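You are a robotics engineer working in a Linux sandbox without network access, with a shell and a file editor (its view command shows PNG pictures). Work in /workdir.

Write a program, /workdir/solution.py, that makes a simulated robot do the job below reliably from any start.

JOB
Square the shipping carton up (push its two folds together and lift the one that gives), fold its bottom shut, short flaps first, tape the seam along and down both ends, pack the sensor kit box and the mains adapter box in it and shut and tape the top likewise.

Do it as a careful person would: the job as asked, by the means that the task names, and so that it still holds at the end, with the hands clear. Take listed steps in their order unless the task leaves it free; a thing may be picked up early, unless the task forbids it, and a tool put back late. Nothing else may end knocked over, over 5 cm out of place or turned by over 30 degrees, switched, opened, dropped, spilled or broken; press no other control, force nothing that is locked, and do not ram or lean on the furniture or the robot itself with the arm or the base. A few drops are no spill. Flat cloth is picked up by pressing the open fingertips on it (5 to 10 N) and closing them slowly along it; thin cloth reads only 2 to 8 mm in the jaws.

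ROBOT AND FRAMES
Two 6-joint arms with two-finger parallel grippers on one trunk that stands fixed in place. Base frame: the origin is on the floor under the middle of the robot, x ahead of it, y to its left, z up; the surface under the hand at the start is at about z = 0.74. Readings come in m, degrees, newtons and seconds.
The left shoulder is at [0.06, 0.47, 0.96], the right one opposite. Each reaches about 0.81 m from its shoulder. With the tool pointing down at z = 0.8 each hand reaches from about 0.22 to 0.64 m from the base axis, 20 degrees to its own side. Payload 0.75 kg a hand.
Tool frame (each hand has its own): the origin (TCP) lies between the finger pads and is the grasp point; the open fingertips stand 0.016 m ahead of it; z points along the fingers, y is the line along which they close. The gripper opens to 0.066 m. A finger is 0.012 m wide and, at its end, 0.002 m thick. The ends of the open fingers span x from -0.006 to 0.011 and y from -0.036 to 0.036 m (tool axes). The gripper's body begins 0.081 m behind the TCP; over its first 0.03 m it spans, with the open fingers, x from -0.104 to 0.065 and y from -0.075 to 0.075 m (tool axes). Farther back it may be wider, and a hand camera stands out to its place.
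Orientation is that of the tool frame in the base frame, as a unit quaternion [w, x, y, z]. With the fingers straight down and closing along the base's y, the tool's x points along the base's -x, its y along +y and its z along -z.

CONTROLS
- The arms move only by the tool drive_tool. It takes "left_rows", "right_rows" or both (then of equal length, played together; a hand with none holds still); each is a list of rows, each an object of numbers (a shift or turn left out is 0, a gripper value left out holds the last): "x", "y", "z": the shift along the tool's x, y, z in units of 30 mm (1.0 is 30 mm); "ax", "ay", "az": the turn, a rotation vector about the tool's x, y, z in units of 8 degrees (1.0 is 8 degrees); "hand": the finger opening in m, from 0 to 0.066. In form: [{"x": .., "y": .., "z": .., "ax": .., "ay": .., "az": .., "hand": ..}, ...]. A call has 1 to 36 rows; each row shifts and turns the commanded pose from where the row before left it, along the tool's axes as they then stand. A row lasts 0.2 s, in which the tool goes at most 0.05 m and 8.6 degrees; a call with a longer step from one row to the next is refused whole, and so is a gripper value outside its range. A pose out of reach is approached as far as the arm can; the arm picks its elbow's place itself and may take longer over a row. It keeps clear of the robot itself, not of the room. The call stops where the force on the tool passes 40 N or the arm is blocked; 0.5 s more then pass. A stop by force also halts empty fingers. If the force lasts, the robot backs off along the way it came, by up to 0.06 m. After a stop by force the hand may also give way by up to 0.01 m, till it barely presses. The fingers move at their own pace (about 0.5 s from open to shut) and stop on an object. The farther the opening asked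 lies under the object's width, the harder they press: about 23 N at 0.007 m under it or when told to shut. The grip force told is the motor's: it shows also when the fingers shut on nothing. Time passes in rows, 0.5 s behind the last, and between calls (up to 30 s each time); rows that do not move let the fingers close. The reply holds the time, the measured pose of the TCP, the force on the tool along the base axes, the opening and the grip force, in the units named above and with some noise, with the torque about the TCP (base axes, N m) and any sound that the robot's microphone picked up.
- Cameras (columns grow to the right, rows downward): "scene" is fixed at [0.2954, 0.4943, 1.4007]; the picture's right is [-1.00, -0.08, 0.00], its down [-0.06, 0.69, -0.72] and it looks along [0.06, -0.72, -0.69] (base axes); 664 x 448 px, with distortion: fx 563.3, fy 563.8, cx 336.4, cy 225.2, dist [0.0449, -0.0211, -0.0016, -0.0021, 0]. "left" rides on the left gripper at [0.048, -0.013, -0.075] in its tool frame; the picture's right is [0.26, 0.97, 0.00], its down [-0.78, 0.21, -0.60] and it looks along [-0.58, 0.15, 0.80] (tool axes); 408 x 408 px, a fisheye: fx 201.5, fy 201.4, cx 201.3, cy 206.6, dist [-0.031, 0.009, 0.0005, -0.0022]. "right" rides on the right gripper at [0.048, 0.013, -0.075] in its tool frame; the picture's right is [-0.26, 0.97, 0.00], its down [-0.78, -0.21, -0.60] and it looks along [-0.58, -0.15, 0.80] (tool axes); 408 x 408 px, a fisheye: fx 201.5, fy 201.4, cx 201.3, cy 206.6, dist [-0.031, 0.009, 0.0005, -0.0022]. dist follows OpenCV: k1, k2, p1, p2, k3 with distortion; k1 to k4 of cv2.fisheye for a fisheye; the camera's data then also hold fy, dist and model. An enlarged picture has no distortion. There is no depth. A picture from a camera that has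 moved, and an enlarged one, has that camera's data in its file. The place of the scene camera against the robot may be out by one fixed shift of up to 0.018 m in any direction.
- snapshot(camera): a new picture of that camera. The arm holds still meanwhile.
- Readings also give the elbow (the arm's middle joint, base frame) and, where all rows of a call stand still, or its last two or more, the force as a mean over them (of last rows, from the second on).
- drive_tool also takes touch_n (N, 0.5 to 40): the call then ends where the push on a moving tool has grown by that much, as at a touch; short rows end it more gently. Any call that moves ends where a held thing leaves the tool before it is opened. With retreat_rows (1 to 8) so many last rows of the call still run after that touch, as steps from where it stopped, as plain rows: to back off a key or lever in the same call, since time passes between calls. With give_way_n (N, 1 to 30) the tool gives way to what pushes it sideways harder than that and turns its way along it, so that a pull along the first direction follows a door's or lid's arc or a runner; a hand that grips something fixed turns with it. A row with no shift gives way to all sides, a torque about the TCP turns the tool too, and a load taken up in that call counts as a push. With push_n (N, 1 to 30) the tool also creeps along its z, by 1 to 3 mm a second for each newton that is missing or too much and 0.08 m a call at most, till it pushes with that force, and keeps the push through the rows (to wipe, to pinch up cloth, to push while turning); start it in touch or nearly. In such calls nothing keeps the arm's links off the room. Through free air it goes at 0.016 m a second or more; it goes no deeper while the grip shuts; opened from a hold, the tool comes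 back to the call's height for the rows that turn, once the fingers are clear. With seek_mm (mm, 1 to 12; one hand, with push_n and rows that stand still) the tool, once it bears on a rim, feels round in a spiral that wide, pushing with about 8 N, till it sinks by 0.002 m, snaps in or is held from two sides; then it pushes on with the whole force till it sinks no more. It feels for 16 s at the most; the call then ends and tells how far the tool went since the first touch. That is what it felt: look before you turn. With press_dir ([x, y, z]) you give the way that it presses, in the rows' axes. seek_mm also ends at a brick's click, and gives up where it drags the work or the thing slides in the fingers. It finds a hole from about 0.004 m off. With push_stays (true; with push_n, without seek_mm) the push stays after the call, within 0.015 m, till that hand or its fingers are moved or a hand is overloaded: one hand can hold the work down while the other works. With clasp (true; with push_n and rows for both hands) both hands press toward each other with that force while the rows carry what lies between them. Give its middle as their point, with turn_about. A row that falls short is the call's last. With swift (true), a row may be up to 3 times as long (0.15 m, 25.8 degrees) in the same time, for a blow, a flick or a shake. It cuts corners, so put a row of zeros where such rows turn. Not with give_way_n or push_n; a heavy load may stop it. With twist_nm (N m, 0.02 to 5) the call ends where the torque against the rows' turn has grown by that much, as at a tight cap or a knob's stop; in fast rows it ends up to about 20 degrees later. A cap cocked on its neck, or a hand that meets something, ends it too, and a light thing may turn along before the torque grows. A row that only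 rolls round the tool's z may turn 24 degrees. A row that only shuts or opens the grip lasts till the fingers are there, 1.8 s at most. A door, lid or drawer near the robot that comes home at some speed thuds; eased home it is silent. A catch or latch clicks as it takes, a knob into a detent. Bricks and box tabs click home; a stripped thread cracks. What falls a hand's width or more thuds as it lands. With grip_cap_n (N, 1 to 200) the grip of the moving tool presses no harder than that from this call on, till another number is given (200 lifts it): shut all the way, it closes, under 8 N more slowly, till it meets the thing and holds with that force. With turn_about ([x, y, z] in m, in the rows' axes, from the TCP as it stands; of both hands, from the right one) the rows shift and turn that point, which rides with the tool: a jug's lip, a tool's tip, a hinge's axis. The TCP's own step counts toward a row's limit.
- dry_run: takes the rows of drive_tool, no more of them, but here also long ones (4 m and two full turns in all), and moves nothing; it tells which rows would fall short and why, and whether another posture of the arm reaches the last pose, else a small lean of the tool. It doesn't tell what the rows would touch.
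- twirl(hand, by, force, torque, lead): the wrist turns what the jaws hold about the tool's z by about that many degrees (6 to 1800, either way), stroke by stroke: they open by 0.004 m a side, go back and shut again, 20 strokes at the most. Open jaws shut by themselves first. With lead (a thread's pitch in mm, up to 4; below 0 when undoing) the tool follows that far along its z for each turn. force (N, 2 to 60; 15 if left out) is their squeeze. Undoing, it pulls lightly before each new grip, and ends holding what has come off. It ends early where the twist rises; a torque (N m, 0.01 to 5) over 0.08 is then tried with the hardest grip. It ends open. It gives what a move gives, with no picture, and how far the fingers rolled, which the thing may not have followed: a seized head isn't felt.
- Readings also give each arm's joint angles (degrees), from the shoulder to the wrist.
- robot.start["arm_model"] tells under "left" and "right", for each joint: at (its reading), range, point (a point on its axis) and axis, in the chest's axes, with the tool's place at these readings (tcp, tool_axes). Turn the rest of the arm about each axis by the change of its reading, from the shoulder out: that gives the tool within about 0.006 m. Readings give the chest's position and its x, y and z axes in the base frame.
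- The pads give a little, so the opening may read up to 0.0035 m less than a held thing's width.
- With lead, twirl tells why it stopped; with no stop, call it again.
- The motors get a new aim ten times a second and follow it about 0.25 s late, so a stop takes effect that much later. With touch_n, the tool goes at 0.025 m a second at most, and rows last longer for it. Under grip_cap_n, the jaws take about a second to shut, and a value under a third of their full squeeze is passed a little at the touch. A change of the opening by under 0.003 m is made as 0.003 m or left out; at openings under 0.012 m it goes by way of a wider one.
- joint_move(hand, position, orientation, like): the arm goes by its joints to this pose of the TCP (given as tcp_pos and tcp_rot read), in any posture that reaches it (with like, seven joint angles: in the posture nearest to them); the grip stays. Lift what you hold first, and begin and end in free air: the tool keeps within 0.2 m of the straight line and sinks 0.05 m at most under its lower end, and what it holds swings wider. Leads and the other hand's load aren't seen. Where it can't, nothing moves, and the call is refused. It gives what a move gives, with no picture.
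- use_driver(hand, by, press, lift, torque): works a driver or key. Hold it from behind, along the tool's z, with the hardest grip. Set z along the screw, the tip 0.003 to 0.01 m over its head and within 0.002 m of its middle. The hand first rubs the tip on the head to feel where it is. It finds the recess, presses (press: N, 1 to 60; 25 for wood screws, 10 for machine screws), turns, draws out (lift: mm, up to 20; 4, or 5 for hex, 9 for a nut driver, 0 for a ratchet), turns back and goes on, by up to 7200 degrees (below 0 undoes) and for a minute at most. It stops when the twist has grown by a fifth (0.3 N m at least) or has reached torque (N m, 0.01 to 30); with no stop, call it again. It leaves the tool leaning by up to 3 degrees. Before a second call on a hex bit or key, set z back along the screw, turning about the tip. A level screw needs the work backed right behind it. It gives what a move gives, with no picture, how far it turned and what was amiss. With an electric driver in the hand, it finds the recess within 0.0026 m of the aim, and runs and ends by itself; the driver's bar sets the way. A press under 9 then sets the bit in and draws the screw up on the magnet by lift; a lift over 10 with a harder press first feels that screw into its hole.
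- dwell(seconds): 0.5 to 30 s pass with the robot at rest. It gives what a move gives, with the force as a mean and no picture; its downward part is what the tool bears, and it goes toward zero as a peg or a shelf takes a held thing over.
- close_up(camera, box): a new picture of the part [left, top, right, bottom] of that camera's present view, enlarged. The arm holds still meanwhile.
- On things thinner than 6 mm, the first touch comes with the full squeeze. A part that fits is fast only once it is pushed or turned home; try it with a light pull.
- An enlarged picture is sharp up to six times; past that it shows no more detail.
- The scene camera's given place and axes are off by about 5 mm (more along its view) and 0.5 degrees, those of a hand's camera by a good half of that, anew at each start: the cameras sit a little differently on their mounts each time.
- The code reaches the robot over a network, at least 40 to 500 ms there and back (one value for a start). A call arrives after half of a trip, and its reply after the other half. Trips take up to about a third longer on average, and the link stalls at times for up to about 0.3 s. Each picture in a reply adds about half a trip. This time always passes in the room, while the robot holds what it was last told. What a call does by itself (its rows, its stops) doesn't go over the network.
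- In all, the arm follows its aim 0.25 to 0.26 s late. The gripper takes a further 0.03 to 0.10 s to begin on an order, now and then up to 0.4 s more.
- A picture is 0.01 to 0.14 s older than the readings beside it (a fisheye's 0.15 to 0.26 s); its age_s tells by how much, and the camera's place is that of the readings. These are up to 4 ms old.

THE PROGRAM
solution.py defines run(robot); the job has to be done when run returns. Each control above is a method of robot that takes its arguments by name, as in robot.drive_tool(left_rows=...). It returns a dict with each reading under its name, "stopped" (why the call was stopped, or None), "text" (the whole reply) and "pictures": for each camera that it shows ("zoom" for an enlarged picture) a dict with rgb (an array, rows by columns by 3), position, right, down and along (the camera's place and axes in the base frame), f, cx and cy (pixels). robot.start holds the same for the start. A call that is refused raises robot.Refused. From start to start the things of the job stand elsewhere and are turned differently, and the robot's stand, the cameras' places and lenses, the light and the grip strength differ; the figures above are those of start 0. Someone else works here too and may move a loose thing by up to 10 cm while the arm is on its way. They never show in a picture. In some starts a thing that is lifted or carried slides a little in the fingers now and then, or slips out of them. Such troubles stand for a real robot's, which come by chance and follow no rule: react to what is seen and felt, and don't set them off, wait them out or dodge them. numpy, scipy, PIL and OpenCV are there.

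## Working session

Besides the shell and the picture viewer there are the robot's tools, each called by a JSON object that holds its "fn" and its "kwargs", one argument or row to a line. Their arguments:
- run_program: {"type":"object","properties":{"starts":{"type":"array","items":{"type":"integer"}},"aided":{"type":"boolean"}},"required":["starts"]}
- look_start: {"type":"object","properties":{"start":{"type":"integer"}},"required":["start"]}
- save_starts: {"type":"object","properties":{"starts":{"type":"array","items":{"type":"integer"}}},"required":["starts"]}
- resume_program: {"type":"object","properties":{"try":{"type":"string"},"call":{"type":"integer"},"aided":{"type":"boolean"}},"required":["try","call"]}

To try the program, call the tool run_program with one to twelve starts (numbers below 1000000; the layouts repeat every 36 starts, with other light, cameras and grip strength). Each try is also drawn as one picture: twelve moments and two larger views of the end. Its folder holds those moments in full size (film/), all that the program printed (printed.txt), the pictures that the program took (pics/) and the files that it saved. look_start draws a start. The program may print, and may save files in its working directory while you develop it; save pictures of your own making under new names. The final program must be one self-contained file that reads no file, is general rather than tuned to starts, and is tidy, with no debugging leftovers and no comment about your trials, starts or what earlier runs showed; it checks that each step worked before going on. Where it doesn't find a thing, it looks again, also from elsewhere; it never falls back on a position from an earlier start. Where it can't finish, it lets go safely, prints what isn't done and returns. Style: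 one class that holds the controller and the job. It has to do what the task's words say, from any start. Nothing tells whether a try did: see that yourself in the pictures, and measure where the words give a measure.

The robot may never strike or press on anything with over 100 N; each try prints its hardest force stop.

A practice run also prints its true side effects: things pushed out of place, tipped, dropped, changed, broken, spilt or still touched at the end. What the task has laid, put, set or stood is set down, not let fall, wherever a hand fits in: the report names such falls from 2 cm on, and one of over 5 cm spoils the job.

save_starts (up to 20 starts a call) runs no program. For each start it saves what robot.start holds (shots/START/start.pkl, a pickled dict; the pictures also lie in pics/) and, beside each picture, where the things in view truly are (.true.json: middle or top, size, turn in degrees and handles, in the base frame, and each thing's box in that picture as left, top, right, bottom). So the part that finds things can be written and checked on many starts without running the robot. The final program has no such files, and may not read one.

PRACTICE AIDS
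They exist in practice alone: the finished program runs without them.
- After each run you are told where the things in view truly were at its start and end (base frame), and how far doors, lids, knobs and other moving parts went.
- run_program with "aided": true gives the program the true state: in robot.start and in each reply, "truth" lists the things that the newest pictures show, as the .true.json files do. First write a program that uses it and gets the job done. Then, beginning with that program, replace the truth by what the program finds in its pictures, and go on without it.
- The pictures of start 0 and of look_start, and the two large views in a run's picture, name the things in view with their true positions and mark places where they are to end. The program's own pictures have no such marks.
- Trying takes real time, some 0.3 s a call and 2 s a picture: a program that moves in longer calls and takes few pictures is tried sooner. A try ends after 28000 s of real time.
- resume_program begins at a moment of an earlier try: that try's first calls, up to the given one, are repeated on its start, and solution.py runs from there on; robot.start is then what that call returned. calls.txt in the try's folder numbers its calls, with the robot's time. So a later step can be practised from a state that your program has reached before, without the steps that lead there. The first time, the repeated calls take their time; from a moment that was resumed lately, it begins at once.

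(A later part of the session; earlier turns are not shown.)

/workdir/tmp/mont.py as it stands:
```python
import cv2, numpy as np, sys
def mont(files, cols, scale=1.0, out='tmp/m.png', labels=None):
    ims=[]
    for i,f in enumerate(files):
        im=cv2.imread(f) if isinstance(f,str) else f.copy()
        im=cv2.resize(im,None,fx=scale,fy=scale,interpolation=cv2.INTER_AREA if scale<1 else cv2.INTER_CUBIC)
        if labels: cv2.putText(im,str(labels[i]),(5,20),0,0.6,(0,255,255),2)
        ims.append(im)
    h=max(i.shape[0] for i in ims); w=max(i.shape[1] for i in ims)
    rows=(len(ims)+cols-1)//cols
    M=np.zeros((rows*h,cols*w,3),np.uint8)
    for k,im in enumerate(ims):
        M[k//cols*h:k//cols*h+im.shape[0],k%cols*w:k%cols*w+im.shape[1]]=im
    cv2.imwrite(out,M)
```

View /workdir/tmp/m0.png

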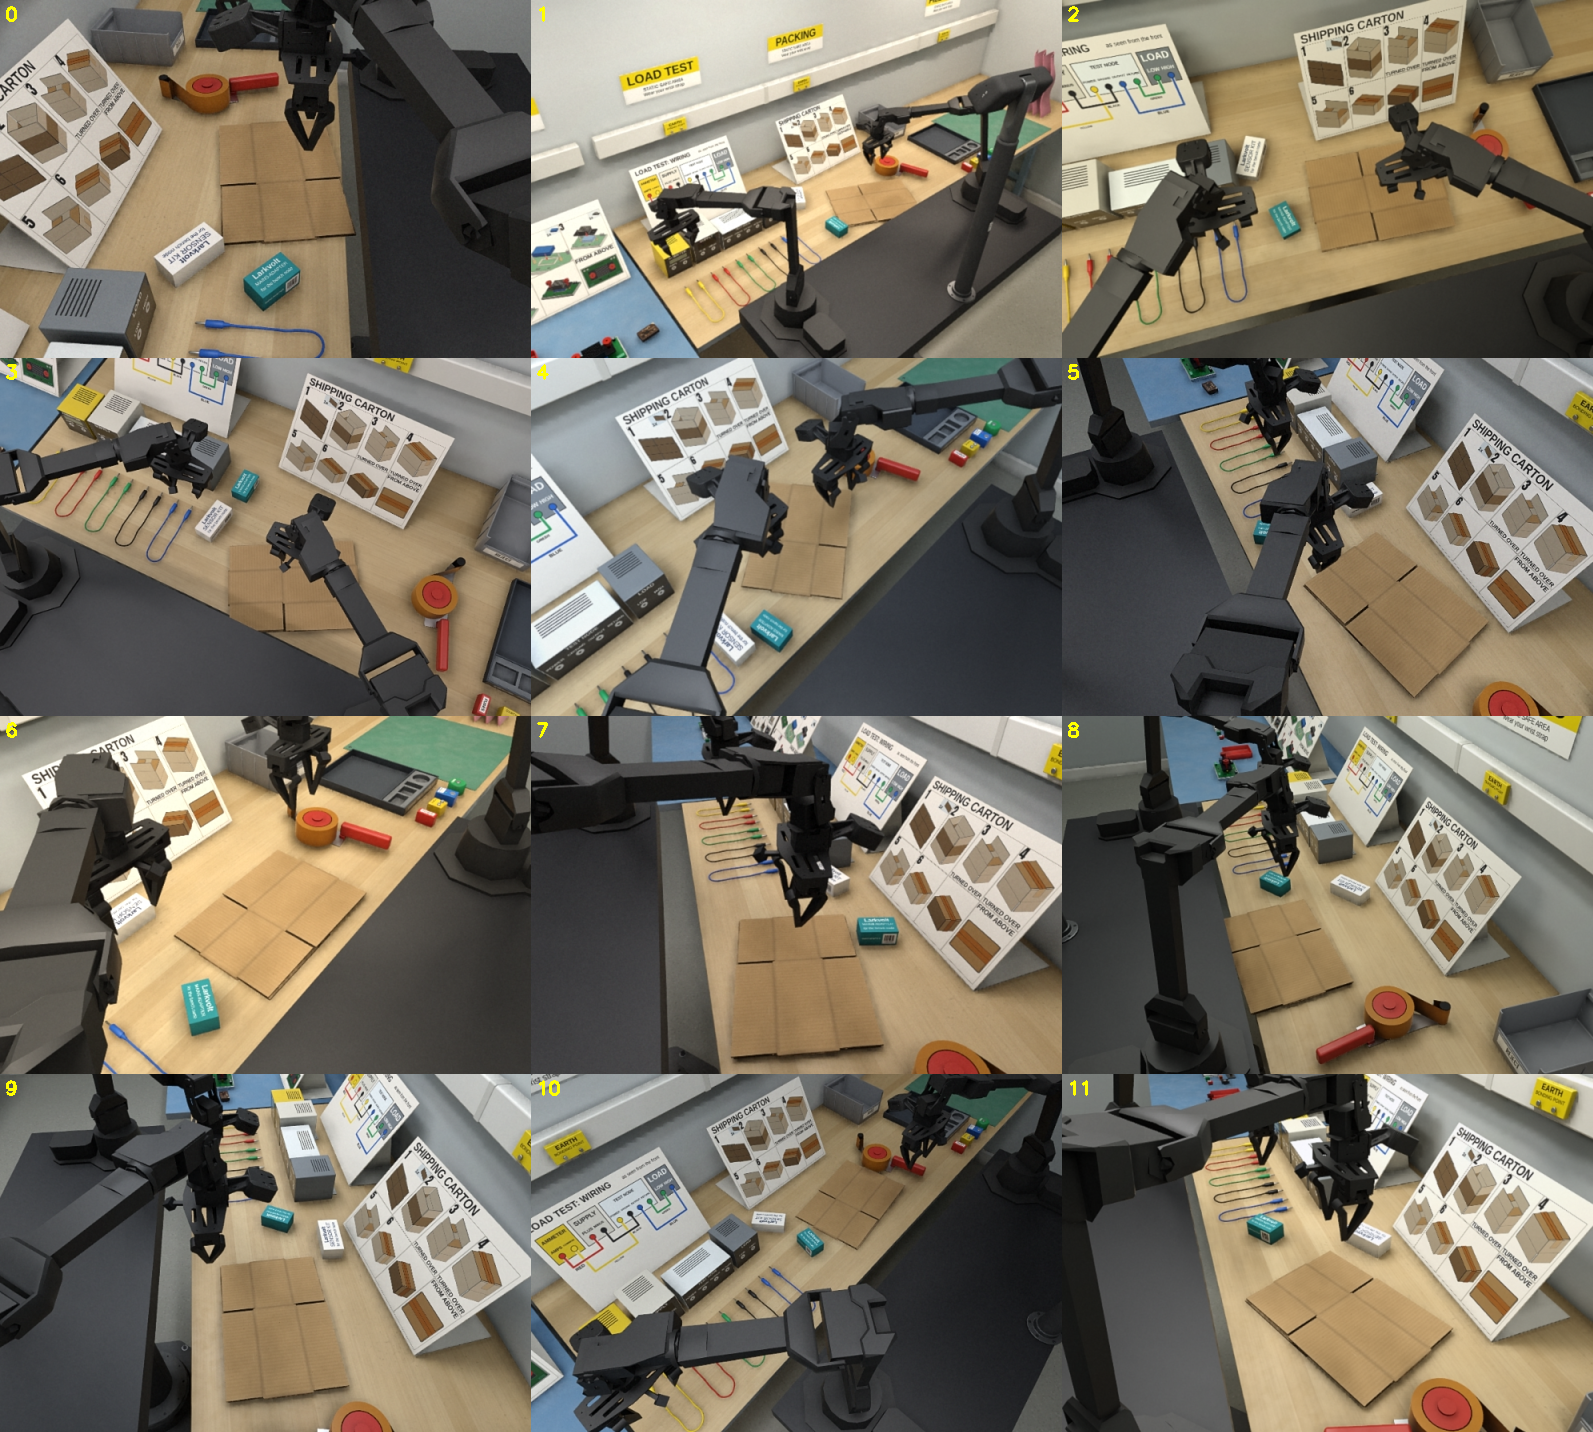

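View /workdir/tmp/m1.png

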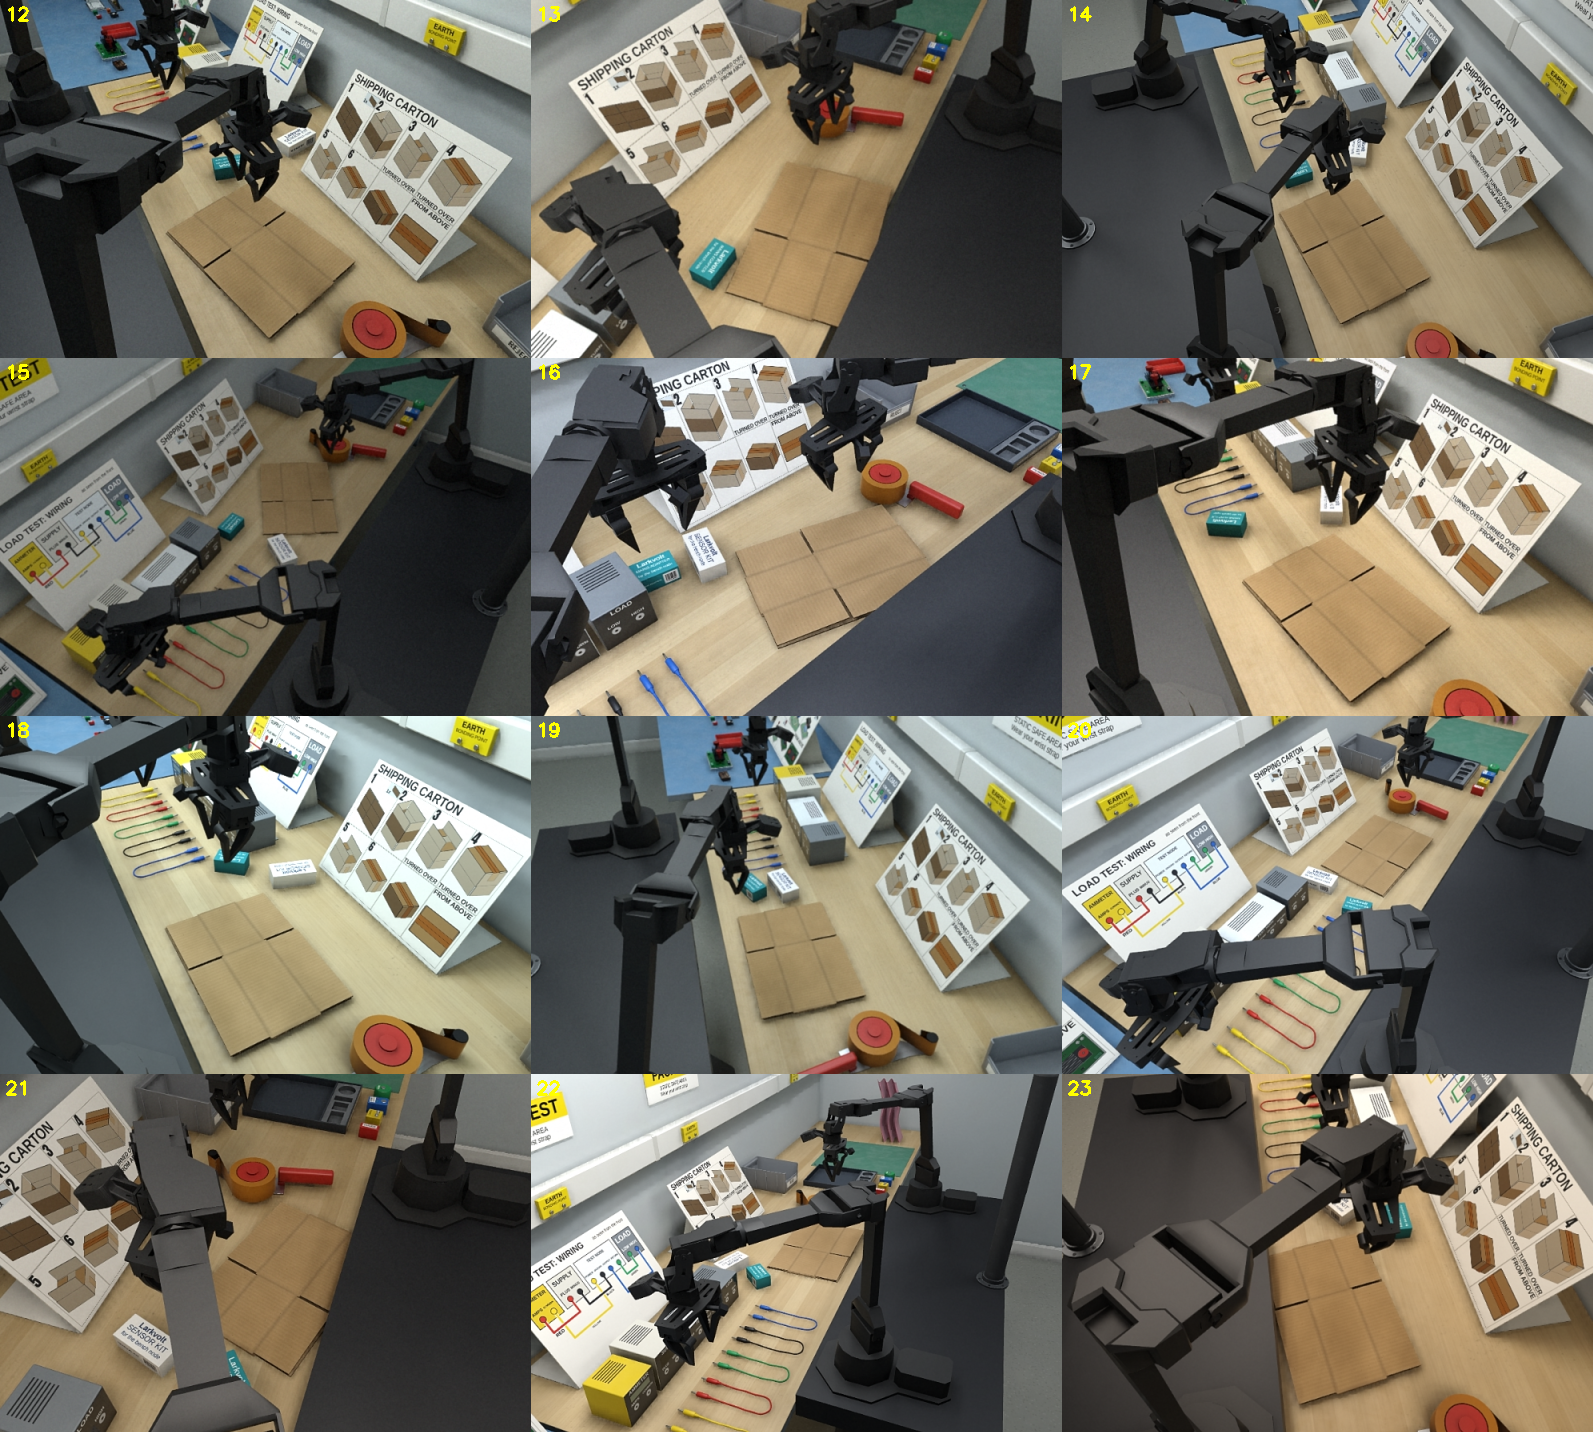

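View /workdir/tmp/m2.png

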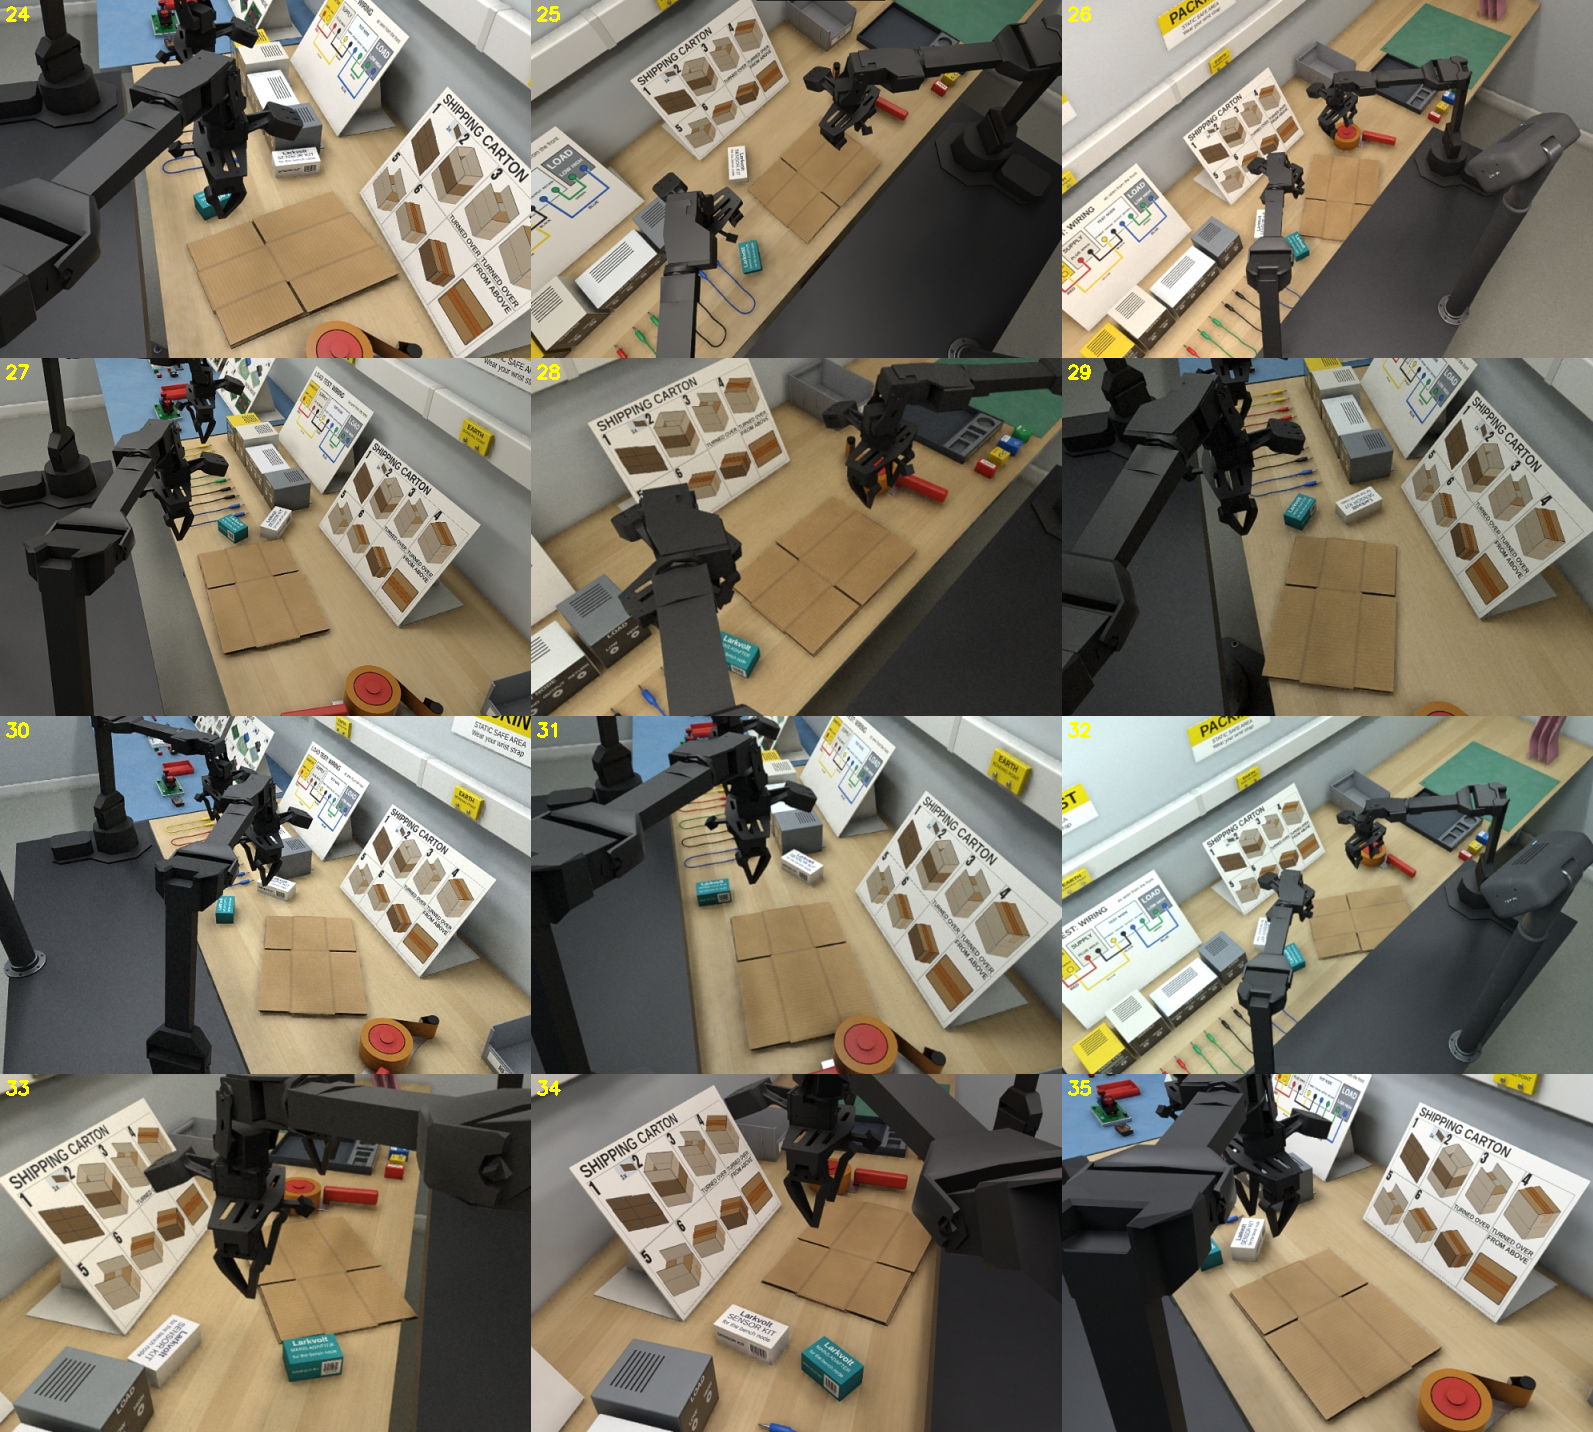

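```bash
cd /workdir; cat > solution.py <<'E'
import numpy as np, time, os, sys
def run(robot):
    print(os.getcwd(), sys.version)
    print([a for a in dir(robot) if not a.startswith('_')])
    for t in robot.start.get('truth',[]): print(t)
    for box in ([420,80,660,340],[420,80,560,200],[520,150,660,270],[400,150,540,270],[470,220,610,340],[400,340,600,448],[180,200,460,440]):
        r=robot.close_up(camera='scene',box=box)
        print(r['text'], {k:(v if k!='rgb' else v.shape) for k,v in r['pictures']['zoom'].items()})
    r=robot.drive_tool(left_rows=[{}],right_rows=[{}])
    print(r['text'], r.keys(), r['pictures'].keys())
    r=robot.dwell(seconds=0.5)
    print(r['text'], r.keys())
E
```

```text
(no output)
```

{"fn": "run_program", "kwargs": {
  "starts": [18],
  "aided": true
}}

```text
start 18: the program ran to its end; ended at 3 s after 9 calls; force stops 0; side effects: none; picture: runs/003_start18/film.png
truly, at the start (base frame, m): shipping carton middle [0.375, -0.165, 0.742], turned -90.0 degrees; sensor kit box middle [0.591, -0.046, 0.76], turned 163.0 degrees; shipping carton inside top [0.331, -0.165, 0.818], turned -90.0 degrees; mains adapter box middle [0.478, 0.074, 0.76], turned 139.0 degrees; shipping carton back bottom flap middle [0.287, -0.315, 0.751], turned to 0.0 degrees (shut 90.0, open 0.0); shipping carton back wall middle [0.375, -0.315, 0.751], turned to 178.0 degrees (shut 90.0, open 0.0); shipping carton right bottom flap middle [0.291, -0.345, 0.744], turned to -0.0 degrees (shut 90.0, open 0.0); blue patch lead middle [0.313, 0.172, 0.743]; shipping carton right wall middle [0.375, -0.345, 0.744], turned to 2.0 degrees (shut 90.0, open 0.0); shipping carton front bottom flap middle [0.287, -0.165, 0.742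], turned to 0.0 degrees (shut 90.0, open 0.0); shipping carton left bottom flap middle [0.291, -0.135, 0.748], turned to 0.0 degrees (shut 90.0, open 0.0); shipping carton left wall middle [0.376, -0.135, 0.748], turned to 2.0 degrees (shut 90.0, open 0.0); blue patch plug middle [0.422, 0.148, 0.746], turned -90.0 degrees; shipping carton back top flap middle [0.464, -0.315, 0.751], turned to 0.0 degrees (shut 90.0, open 0.0); shipping carton right top flap middle [0.46, -0.345, 0.744], turned to -0.0 degrees (shut 90.0, open 0.0); shipping carton front top flap middle [0.464, -0.165, 0.742], turned to 0.0 degrees (shut 90.0, open 0.0)
truly, at the end (base frame, m): shipping carton middle [0.375, -0.165, 0.742], turned -90.0 degrees; sensor kit box middle [0.591, -0.046, 0.76], turned 163.0 degrees; shipping carton inside top [0.331, -0.165, 0.818], turned -90.0 degrees; mains adapter box middle [0.478, 0.074, 0.76], turned 139.0 degrees; shipping carton back bottom flap middle [0.287, -0.315, 0.751], turned to 0.0 degrees (shut 90.0, open 0.0); shipping carton back wall middle [0.375, -0.315, 0.751], turned to 178.0 degrees (shut 90.0, open 0.0); shipping carton right bottom flap middle [0.291, -0.345, 0.744], turned to -0.0 degrees (shut 90.0, open 0.0); blue patch lead middle [0.313, 0.172, 0.743]; shipping carton right wall middle [0.375, -0.345, 0.744], turned to 2.0 degrees (shut 90.0, open 0.0); shipping carton front bottom flap middle [0.287, -0.165, 0.742], turned to 0.0 degrees (shut 90.0, open 0.0); shipping carton left bottom flap middle [0.291, -0.135, 0.748], turned to 0.0 degrees (shut 90.0, open 0.0); shipping carton left wall middle [0.376, -0.135, 0.748], turned to 2.0 degrees (shut 90.0, open 0.0); blue patch plug middle [0.422, 0.148, 0.746], turned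 -90.0 degrees; shipping carton back top flap middle [0.464, -0.315, 0.751], turned to 0.0 degrees (shut 90.0, open 0.0); shipping carton right top flap middle [0.46, -0.345, 0.744], turned to -0.0 degrees (shut 90.0, open 0.0); shipping carton front top flap middle [0.464, -0.165, 0.742], turned to 0.0 degrees (shut 90.0, open 0.0)
truly, parts that move: shipping carton back bottom flap turns from 90 (shut) to 0 (open) degrees: 0 at the start, 0 to 0 on the way, 0 at the end; shipping carton back wall turns from 90 (shut) to 0 (open) degrees: 178 at the start, 178 to 178 on the way, 178 at the end; shipping carton right bottom flap turns from 90 (shut) to 0 (open) degrees: -0 at the start, -0 to -0 on the way, -0 at the end; shipping carton right wall turns from 90 (shut) to 0 (open) degrees: 2 at the start, 2 to 2 on the way, 2 at the end; shipping carton front bottom flap turns from 90 (shut) to 0 (open) degrees: 0 at the start, 0 to 0 on the way, 0 at the end; shipping carton left bottom flap turns from 90 (shut) to 0 (open) degrees: 0 at the start, 0 to 0 on the way, 0 at the end; shipping carton left wall turns from 90 (shut) to 0 (open) degrees: 2 at the start, 2 to 2 on the way, 2 at the end; shipping carton back top flap turns from 90 (shut) to 0 (open) degrees: 0 at the start, 0 to 0 on the way, 0 at the end
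e: [0.02, 0.06, 0.01]
left_grip_width: 0.0659
left_gripper_force: 0.1
left_joint angles: [61.4, 23.6, 0.0, 58.3, 0.1, 99.4, 61.3]
left_elbow: [0.1441, 0.3171, 1.2109]
right_tcp_pos: [0.3298, -0.2573, 1.0566]
right_tcp_rot: [-0.007, -0.001, 1.0, -0.007]
right_force: [0.9, 0.0, 1.0]
right_mean force: [1.08, -0.43, 0.02]
right_wrist_torque: [0.01, 0.04, -0.02]
right_grip_width: 0.0659
right_gripper_force: 0.0
right_joint angles: [38.3, -2.3, 0.0, 93.4, -0.1, 90.0, 38.1]
right_elbow: [0.0969, -0.4409, 1.2621]
left joints allow a turn about the tool's z of: [230.0, -110.0]
right joints allow a turn about the tool's z of: [130.0, -210.0]
chest position: [-0.0, -0.0002, 0.9599]
chest axes: [[1.0, 0.0, 0.0], [0.0, 1.0, 0.0], [0.0, 0.0, 1.0]] dict_keys(['stopped', 'text', 'time_s', 'left_tcp_pos', 'left_tcp_rot', 'left_force', 'left_mean force', 'left_wrist_torque', 'left_grip_width', 'left_gripper_force', 'left_joint angles', 'left_elbow', 'right_tcp_pos', 'right_tcp_rot', 'right_force', 'right_mean force', 'right_wrist_torque', 'right_grip_width', 'right_gripper_force', 'right_joint angles', 'right_elbow', "left joints allow a turn about the tool's z of", "right joints allow a turn about the tool's z of", 'chest position', 'chest axes', 'truth', 'pictures']) dict_keys([])
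time_s: 3.3
left_tcp_pos: [0.2831, 0.0596, 1.054]
left_tcp_rot: [-0.006, 0.001, 1.0, 0.01]
left_force: [1.2, -0.4, 1.8]
left_mean force: [0.76, -1.37, 0.61]
left_wrist_torque: [0.02, 0.05, -0.02]
left_grip_width: 0.0659
left_gripper_force: 0.0
left_joint angles: [61.4, 23.6, 0.0, 58.3, 0.1, 99.4, 61.3]
left_elbow: [0.1441, 0.3171, 1.2109]
right_tcp_pos: [0.3298, -0.2573, 1.0566]
right_tcp_rot: [-0.007, -0.002, 1.0, -0.007]
right_force: [1.2, 0.3, -0.5]
right_mean force: [0.65, 0.33, 0.64]
right_wrist_torque: [0.0, 0.05, 0.03]
right_grip_width: 0.0659
right_gripper_force: 0.1
right_joint angles: [38.3, -2.3, 0.0, 93.4, -0.1, 90.0, 38.1]
right_elbow: [0.0969, -0.4409, 1.2621]
chest position: [-0.0, -0.0002, 0.9599]
chest axes: [[1.0, 0.0, 0.0], [0.0, 1.0, 0.0], [0.0, 0.0, 1.0]] dict_keys(['stopped', 'text', 'time_s', 'left_tcp_pos', 'left_tcp_rot', 'left_force', 'left_mean force', 'left_wrist_torque', 'left_grip_width', 'left_gripper_force', 'left_joint angles', 'left_elbow', 'right_tcp_pos', 'right_tcp_rot', 'right_force', 'right_mean force', 'right_wrist_torque', 'right_grip_width', 'right_gripper_force', 'right_joint angles', 'right_elbow', 'chest position', 'chest axes', 'truth', 'pictures'])
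```

```bash
cd /workdir; ls -R runs/003_start18; cat runs/003_start18/calls.txt; head -c 9000 runs/003_start18/printed.txt
```

```text
runs/003_start18:
calls.txt
film
film.png
pics
printed.txt
solution.py

runs/003_start18/film:
00_0s.png
01_0s.png
02_0s.png
03_0s.png
04_0s.png
05_0s.png
06_3s.png
07_3s.png
08_3s.png
09_3s.png
10_3s.png
11_3s.png

runs/003_start18/pics:
000_left.json
000_left.png
000_right.json
000_right.png
000_scene.json
000_scene.png
001_zoom.json
001_zoom.png
002_zoom.json
002_zoom.png
003_zoom.json
003_zoom.png
004_zoom.json
004_zoom.png
005_zoom.json
005_zoom.png
006_zoom.json
006_zoom.png
007_zoom.json
007_zoom.png
1 0.1 s close_up
2 0.3 s close_up
3 0.5 s close_up
4 0.7 s close_up
5 0.9 s close_up
6 1.1 s close_up
7 1.3 s close_up
8 2.2 s drive_tool
9 3.3 s dwell
/workdir/runs/003_start18 3.13.15 (main, Aug  5 2026, 12:25:43) [GCC 15.3.0]
['Refused', 'start']
{'name': 'shipping carton', 'centre': [0.375, -0.165, 0.742], 'size': [0.21, 0.101, 0.004], 'yaw': -90.0, 'tilt': 0, 'foot_top_z': [0.74, 0.743]}
{'name': 'sensor kit box', 'centre': [0.591, -0.046, 0.76], 'size': [0.11, 0.054, 0.04], 'yaw': 163.0, 'tilt': 0, 'foot_top_z': [0.74, 0.78]}
{'name': 'shipping carton inside', 'top': [0.331, -0.165, 0.818], 'size': [0.198, 0.138], 'yaw': -90.0}
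{'name': 'mains adapter box', 'centre': [0.478, 0.074, 0.76], 'size': [0.082, 0.05, 0.04], 'yaw': 139.0, 'tilt': 0, 'foot_top_z': [0.74, 0.78]}
{'name': 'shipping carton back bottom flap', 'centre': [0.287, -0.315, 0.751], 'handles': [[0.257, -0.349, 0.751]], 'moves': 'turns', 'axis': [0.0, -1.0, 0.0], 'pivot': [0.325, -0.315, 0.751], 'now': 0.0, 'shut_open': [90.0, 0.0]}
{'name': 'shipping carton back wall', 'centre': [0.375, -0.315, 0.751], 'moves': 'turns', 'axis': [-1.0, 0.0, 0.0], 'pivot': [0.375, -0.42, 0.749], 'now': 178.0, 'shut_open': [90.0, 0.0]}
{'name': 'shipping carton right bottom flap', 'centre': [0.291, -0.345, 0.744], 'handles': [[0.261, -0.321, 0.744]], 'moves': 'turns', 'axis': [0.0, 1.0, -0.03], 'pivot': [0.329, -0.345, 0.744], 'now': -0.0, 'shut_open': [90.0, 0.0]}
{'name': 'blue patch lead', 'centre': [0.313, 0.172, 0.743], 'corners': [[0.25, 0.187, 0.742], [0.251, 0.152, 0.742], [0.391, 0.148, 0.746], [0.391, 0.196, 0.746]], 'top_z': 0.746}
{'name': 'shipping carton right wall', 'centre': [0.375, -0.345, 0.744], 'moves': 'turns', 'axis': [-1.0, 0.0, 0.0], 'pivot': [0.375, -0.27, 0.743], 'now': 2.0, 'shut_open': [90.0, 0.0]}
{'name': 'shipping carton front bottom flap', 'centre': [0.287, -0.165, 0.742], 'handles': [[0.257, -0.131, 0.742]], 'moves': 'turns', 'axis': [0.0, 1.0, 0.0], 'pivot': [0.325, -0.165, 0.742], 'now': 0.0, 'shut_open': [90.0, 0.0]}
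{'name': 'shipping carton left bottom flap', 'centre': [0.291, -0.135, 0.748], 'handles': [[0.261, -0.159, 0.749]], 'moves': 'turns', 'axis': [0.0, -1.0, 0.03], 'pivot': [0.329, -0.135, 0.748], 'now': 0.0, 'shut_open': [90.0, 0.0]}
{'name': 'shipping carton left wall', 'centre': [0.376, -0.135, 0.748], 'moves': 'turns', 'axis': [-1.0, 0.0, 0.0], 'pivot': [0.376, -0.21, 0.749], 'now': 2.0, 'shut_open': [90.0, 0.0]}
{'name': 'blue patch plug', 'centre': [0.422, 0.148, 0.746], 'size': [0.012, 0.012, 0.046], 'yaw': -90.0, 'tilt': 90, 'foot_top_z': [0.74, 0.752]}
{'name': 'shipping carton back top flap', 'centre': [0.464, -0.315, 0.751], 'handles': [[0.494, -0.315, 0.751]], 'moves': 'turns', 'axis': [0.0, 1.0, 0.0], 'pivot': [0.426, -0.315, 0.751], 'now': 0.0, 'shut_open': [90.0, 0.0]}
{'name': 'shipping carton right top flap', 'centre': [0.46, -0.345, 0.744], 'handles': [[0.49, -0.345, 0.744]], 'moves': 'turns', 'axis': [0.0, -1.0, 0.03], 'pivot': [0.422, -0.345, 0.744], 'now': -0.0, 'shut_open': [90.0, 0.0]}
{'name': 'shipping carton front top flap', 'centre': [0.464, -0.165, 0.742], 'handles': [[0.494, -0.165, 0.742]], 'moves': 'turns', 'axis': [0.0, -1.0, 0.0], 'pivot': [0.426, -0.165, 0.742], 'now': 0.0, 'shut_open': [90.0, 0.0]}
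1.73 times; it has an f, cx and cy of its own {'position': array([ 0.1241, -0.775 ,  1.406 ]), 'right': array([ 0.8839, -0.4677,  0.    ]), 'down': array([-0.2966, -0.5606, -0.7731]), 'along': array([ 0.3616,  0.6834, -0.6343]), 'f': 913.4, 'cx': 89.9, 'cy': 249.1, 'age_s': 0.044, 'rgb': (447, 664, 3)}
3.74 times; it has an f, cx and cy of its own {'position': array([ 0.1241, -0.775 ,  1.406 ]), 'right': array([ 0.8839, -0.4677,  0.    ]), 'down': array([-0.2966, -0.5606, -0.7731]), 'along': array([ 0.3616,  0.6834, -0.6343]), 'f': 1979.0, 'cx': -240.2, 'cy': 539.8, 'age_s': 0.034, 'rgb': (447, 664, 3)}
3.75 times; it has an f, cx and cy of its own {'position': array([ 0.1241, -0.775 ,  1.406 ]), 'right': array([ 0.8839, -0.4677,  0.    ]), 'down': array([-0.2966, -0.5606, -0.7731]), 'along': array([ 0.3616,  0.6834, -0.6343]), 'f': 1981.6, 'cx': -581.3, 'cy': 279.5, 'age_s': 0.045, 'rgb': (447, 664, 3)}
3.73 times; it has an f, cx and cy of its own {'position': array([ 0.1241, -0.775 ,  1.406 ]), 'right': array([ 0.8839, -0.4677,  0.    ]), 'down': array([-0.2966, -0.5606, -0.7731]), 'along': array([ 0.3616,  0.6834, -0.6343]), 'f': 1975.0, 'cx': -165.3, 'cy': 279.8, 'age_s': 0.035, 'rgb': (447, 664, 3)}
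3.74 times; it has an f, cx and cy of its own {'position': array([ 0.1241, -0.775 ,  1.406 ]), 'right': array([ 0.8839, -0.4677,  0.    ]), 'down': array([-0.2966, -0.5606, -0.7731]), 'along': array([ 0.3616,  0.6834, -0.6343]), 'f': 1977.6, 'cx': -425.0, 'cy': 19.1, 'age_s': 0.026, 'rgb': (447, 664, 3)}
3.35 times; it has an f, cx and cy of its own {'position': array([ 0.1241, -0.775 ,  1.406 ]), 'right': array([ 0.8839, -0.4677,  0.    ]), 'down': array([-0.2966, -0.5606, -0.7731]), 'along': array([ 0.3616,  0.6834, -0.6343]), 'f': 1772.4, 'cx': -212.7, 'cy': -302.9, 'age_s': 0.026, 'rgb': (447, 664, 3)}
1.87 times; it has an f, cx and cy of its own {'position': array([ 0.1241, -0.775 ,  1.406 ]), 'right': array([ 0.8839, -0.4677,  0.    ]), 'down': array([-0.2966, -0.5606, -0.7731]), 'along': array([ 0.3616,  0.6834, -0.6343]), 'f': 990.5, 'cx': 361.9, 'cy': 47.1, 'age_s': 0.027, 'rgb': (447, 664, 3)}
time_s: 2.2
left_tcp_pos: [0.2831, 0.0595, 1.054]
left_tcp_rot: [-0.006, 0.001, 1.0, 0.01]
left_force: [0.7, -0.9, 1.1]
left_mean force: [0.78, -1.5, 1.02]
left_wrist_torque: [0.02, 0.06, 0.01]
left_grip_width: 0.0659
left_gripper_force: 0.1
left_joint angles: [61.4, 23.6, 0.0, 58.3, 0.1, 99.4, 61.3]
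left_elbow: [0.1441, 0.3171, 1.2109]
right_tcp_pos: [0.3298, -0.2573, 1.0566]
right_tcp_rot: [-0.007, -0.001, 1.0, -0.007]
right_force: [0.9, 0.0, 1.0]
right_mean force: [1.08, -0.43, 0.02]
right_wrist_torque: [0.01, 0.04, -0.02]
right_grip_width: 0.0659
right_gripper_force: 0.0
right_joint angles: [38.3, -2.3, 0.0, 93.4, -0.1, 90.0, 38.1]
right_elbow: [0.0969, -0.4409, 1.2621]
left joints allow a turn about the tool's z of: [230.0, -110.0]
right joints allow a turn about the tool's z of: [130.0, -210.0]
chest position: [-0.0, -0.0002, 0.9599]
chest axes: [[1.0, 0.0, 0.0], [0.0, 1.0, 0.0], [0.0, 0.0, 1.0]] dict_keys(['stopped', 'text', 'time_s', 'left_tcp_pos', 'left_tcp_rot', 'left_force', 'left_mean force', 'left_wrist_torque', 'left_grip_width', 'left_gripper_force', 'left_joint angles', 'left_elbow', 'right_tcp_pos', 'right_tcp_rot', 'right_force', 'right_mean force', 'right_wrist_torque', 'right_grip_width', 'right_gripper_force', 'right_joint angles', 'right_elbow', "left joints allow a turn about the tool's z of", "right joints allow a turn about the tool's z of", 'chest position', 'chest axes', 'truth', 'pictures']) dict_keys([])
time_s: 3.3
left_tcp_pos: [0.2831, 0.0596, 1.054]
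left_tcp_rot: [-0.006, 0.001, 1.0, 0.01]
left_force: [1.2, -0.4, 1.8]
left_mean force: [0.76, -1.37, 0.61]
left_wrist_torque: [0.02, 0.05, -0.02]
left_grip_width: 0.0659
left_gripper_force: 0.0
left_joint angles: [61.4, 23.6, 0.0, 58.3, 0.1, 99.4, 61.3]
left_elbow: [0.1441, 0.3171, 1.2109]
right_tcp_pos: [0.3298, -0.2573, 1.0566]
right_tcp_rot: [-0.007, -0.002, 1.0, -0.007]
right_force: [1.2, 0.3, -0.5]
right_mean force: [0.65, 0.33, 0.64]
right_wrist_torque: [0.0, 0.05, 0.03]
right_grip_width: 0.0659
right_gripper_force: 0.1
right_joint angles: [38.3, -2.3, 0.0, 93.4, -0.1, 90.0, 38.1]
right_elbow: [0.0969, -0.4409, 1.2621]
chest position: [-0.0, -0.0002, 0.9599]
chest axes: [[1.0, 0.0, 0.0], [0.0, 1.0, 0.0], [0.0, 0.0, 1.0]] dict_keys(['stopped', 'text', 'time_s', 'left_tcp_pos', 'left_tcp_rot', 'left_force', 'left_mean force', 'left_wrist_torque', 'left_grip_width', 'left_gripper_force', 'left_joint angles', 'left_elbow', 'right_tcp_pos', 'right_tcp_rot', 'right_force', 'right_mean force', 'right_wrist_torque', 'right_grip_width', 'right_gripper_force', 'right_joint angles', 'right_elbow', 'chest position', 'chest axes', 'truth', 'pictures'])
```

View /workdir/runs/003_start18/film.png

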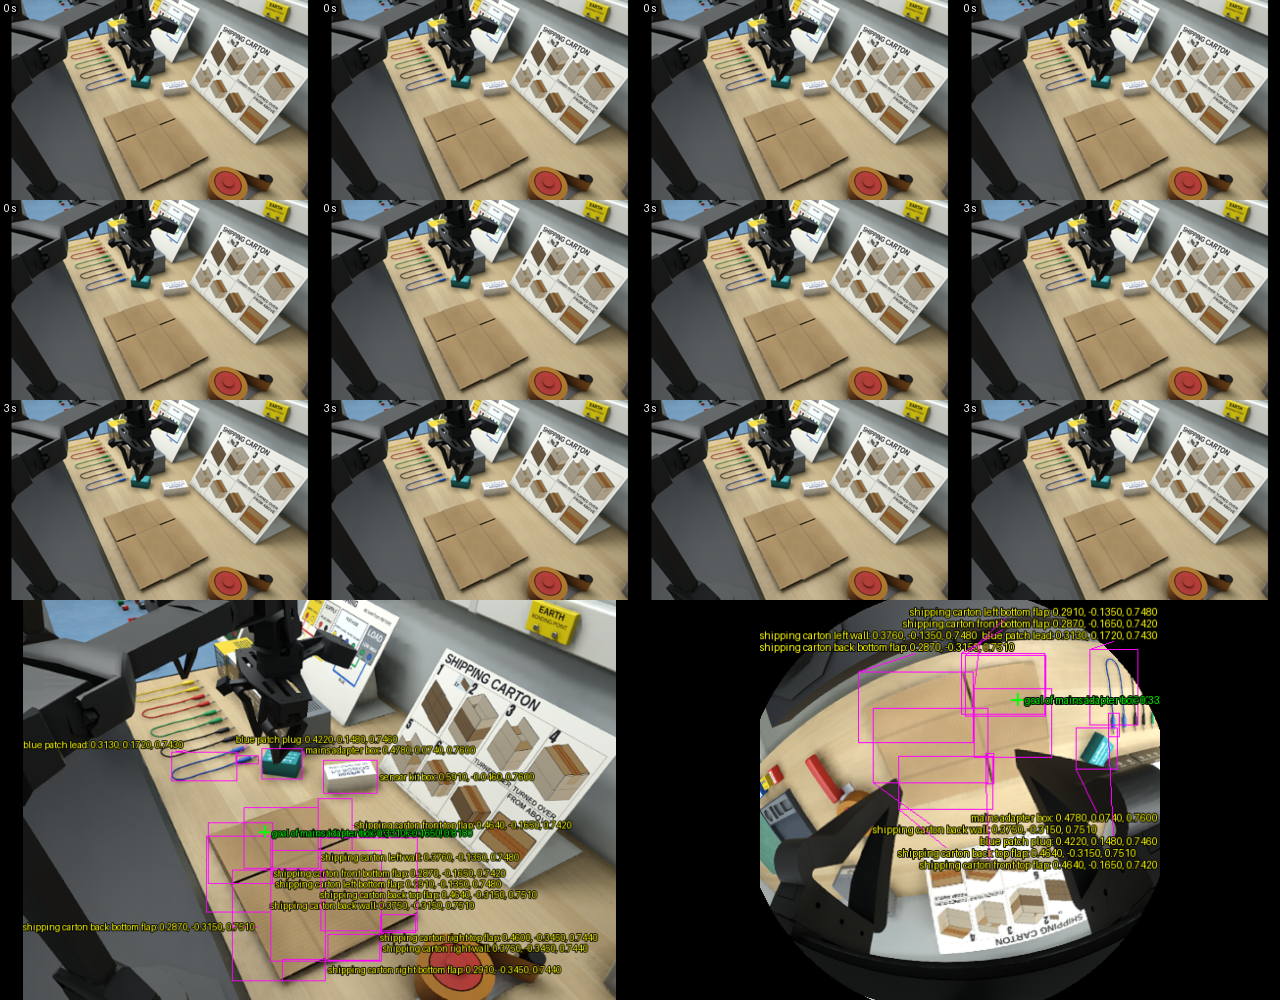

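```bash
cd /workdir; python3 -c "
import sys; sys.path.insert(0,'tmp')
from mont import mont
mont([f'runs/003_start18/pics/00{i}_zoom.png' for i in (2,3,4,5,6,7)],2,1.0,'tmp/m.png')
"
```

```text
(no output)
```

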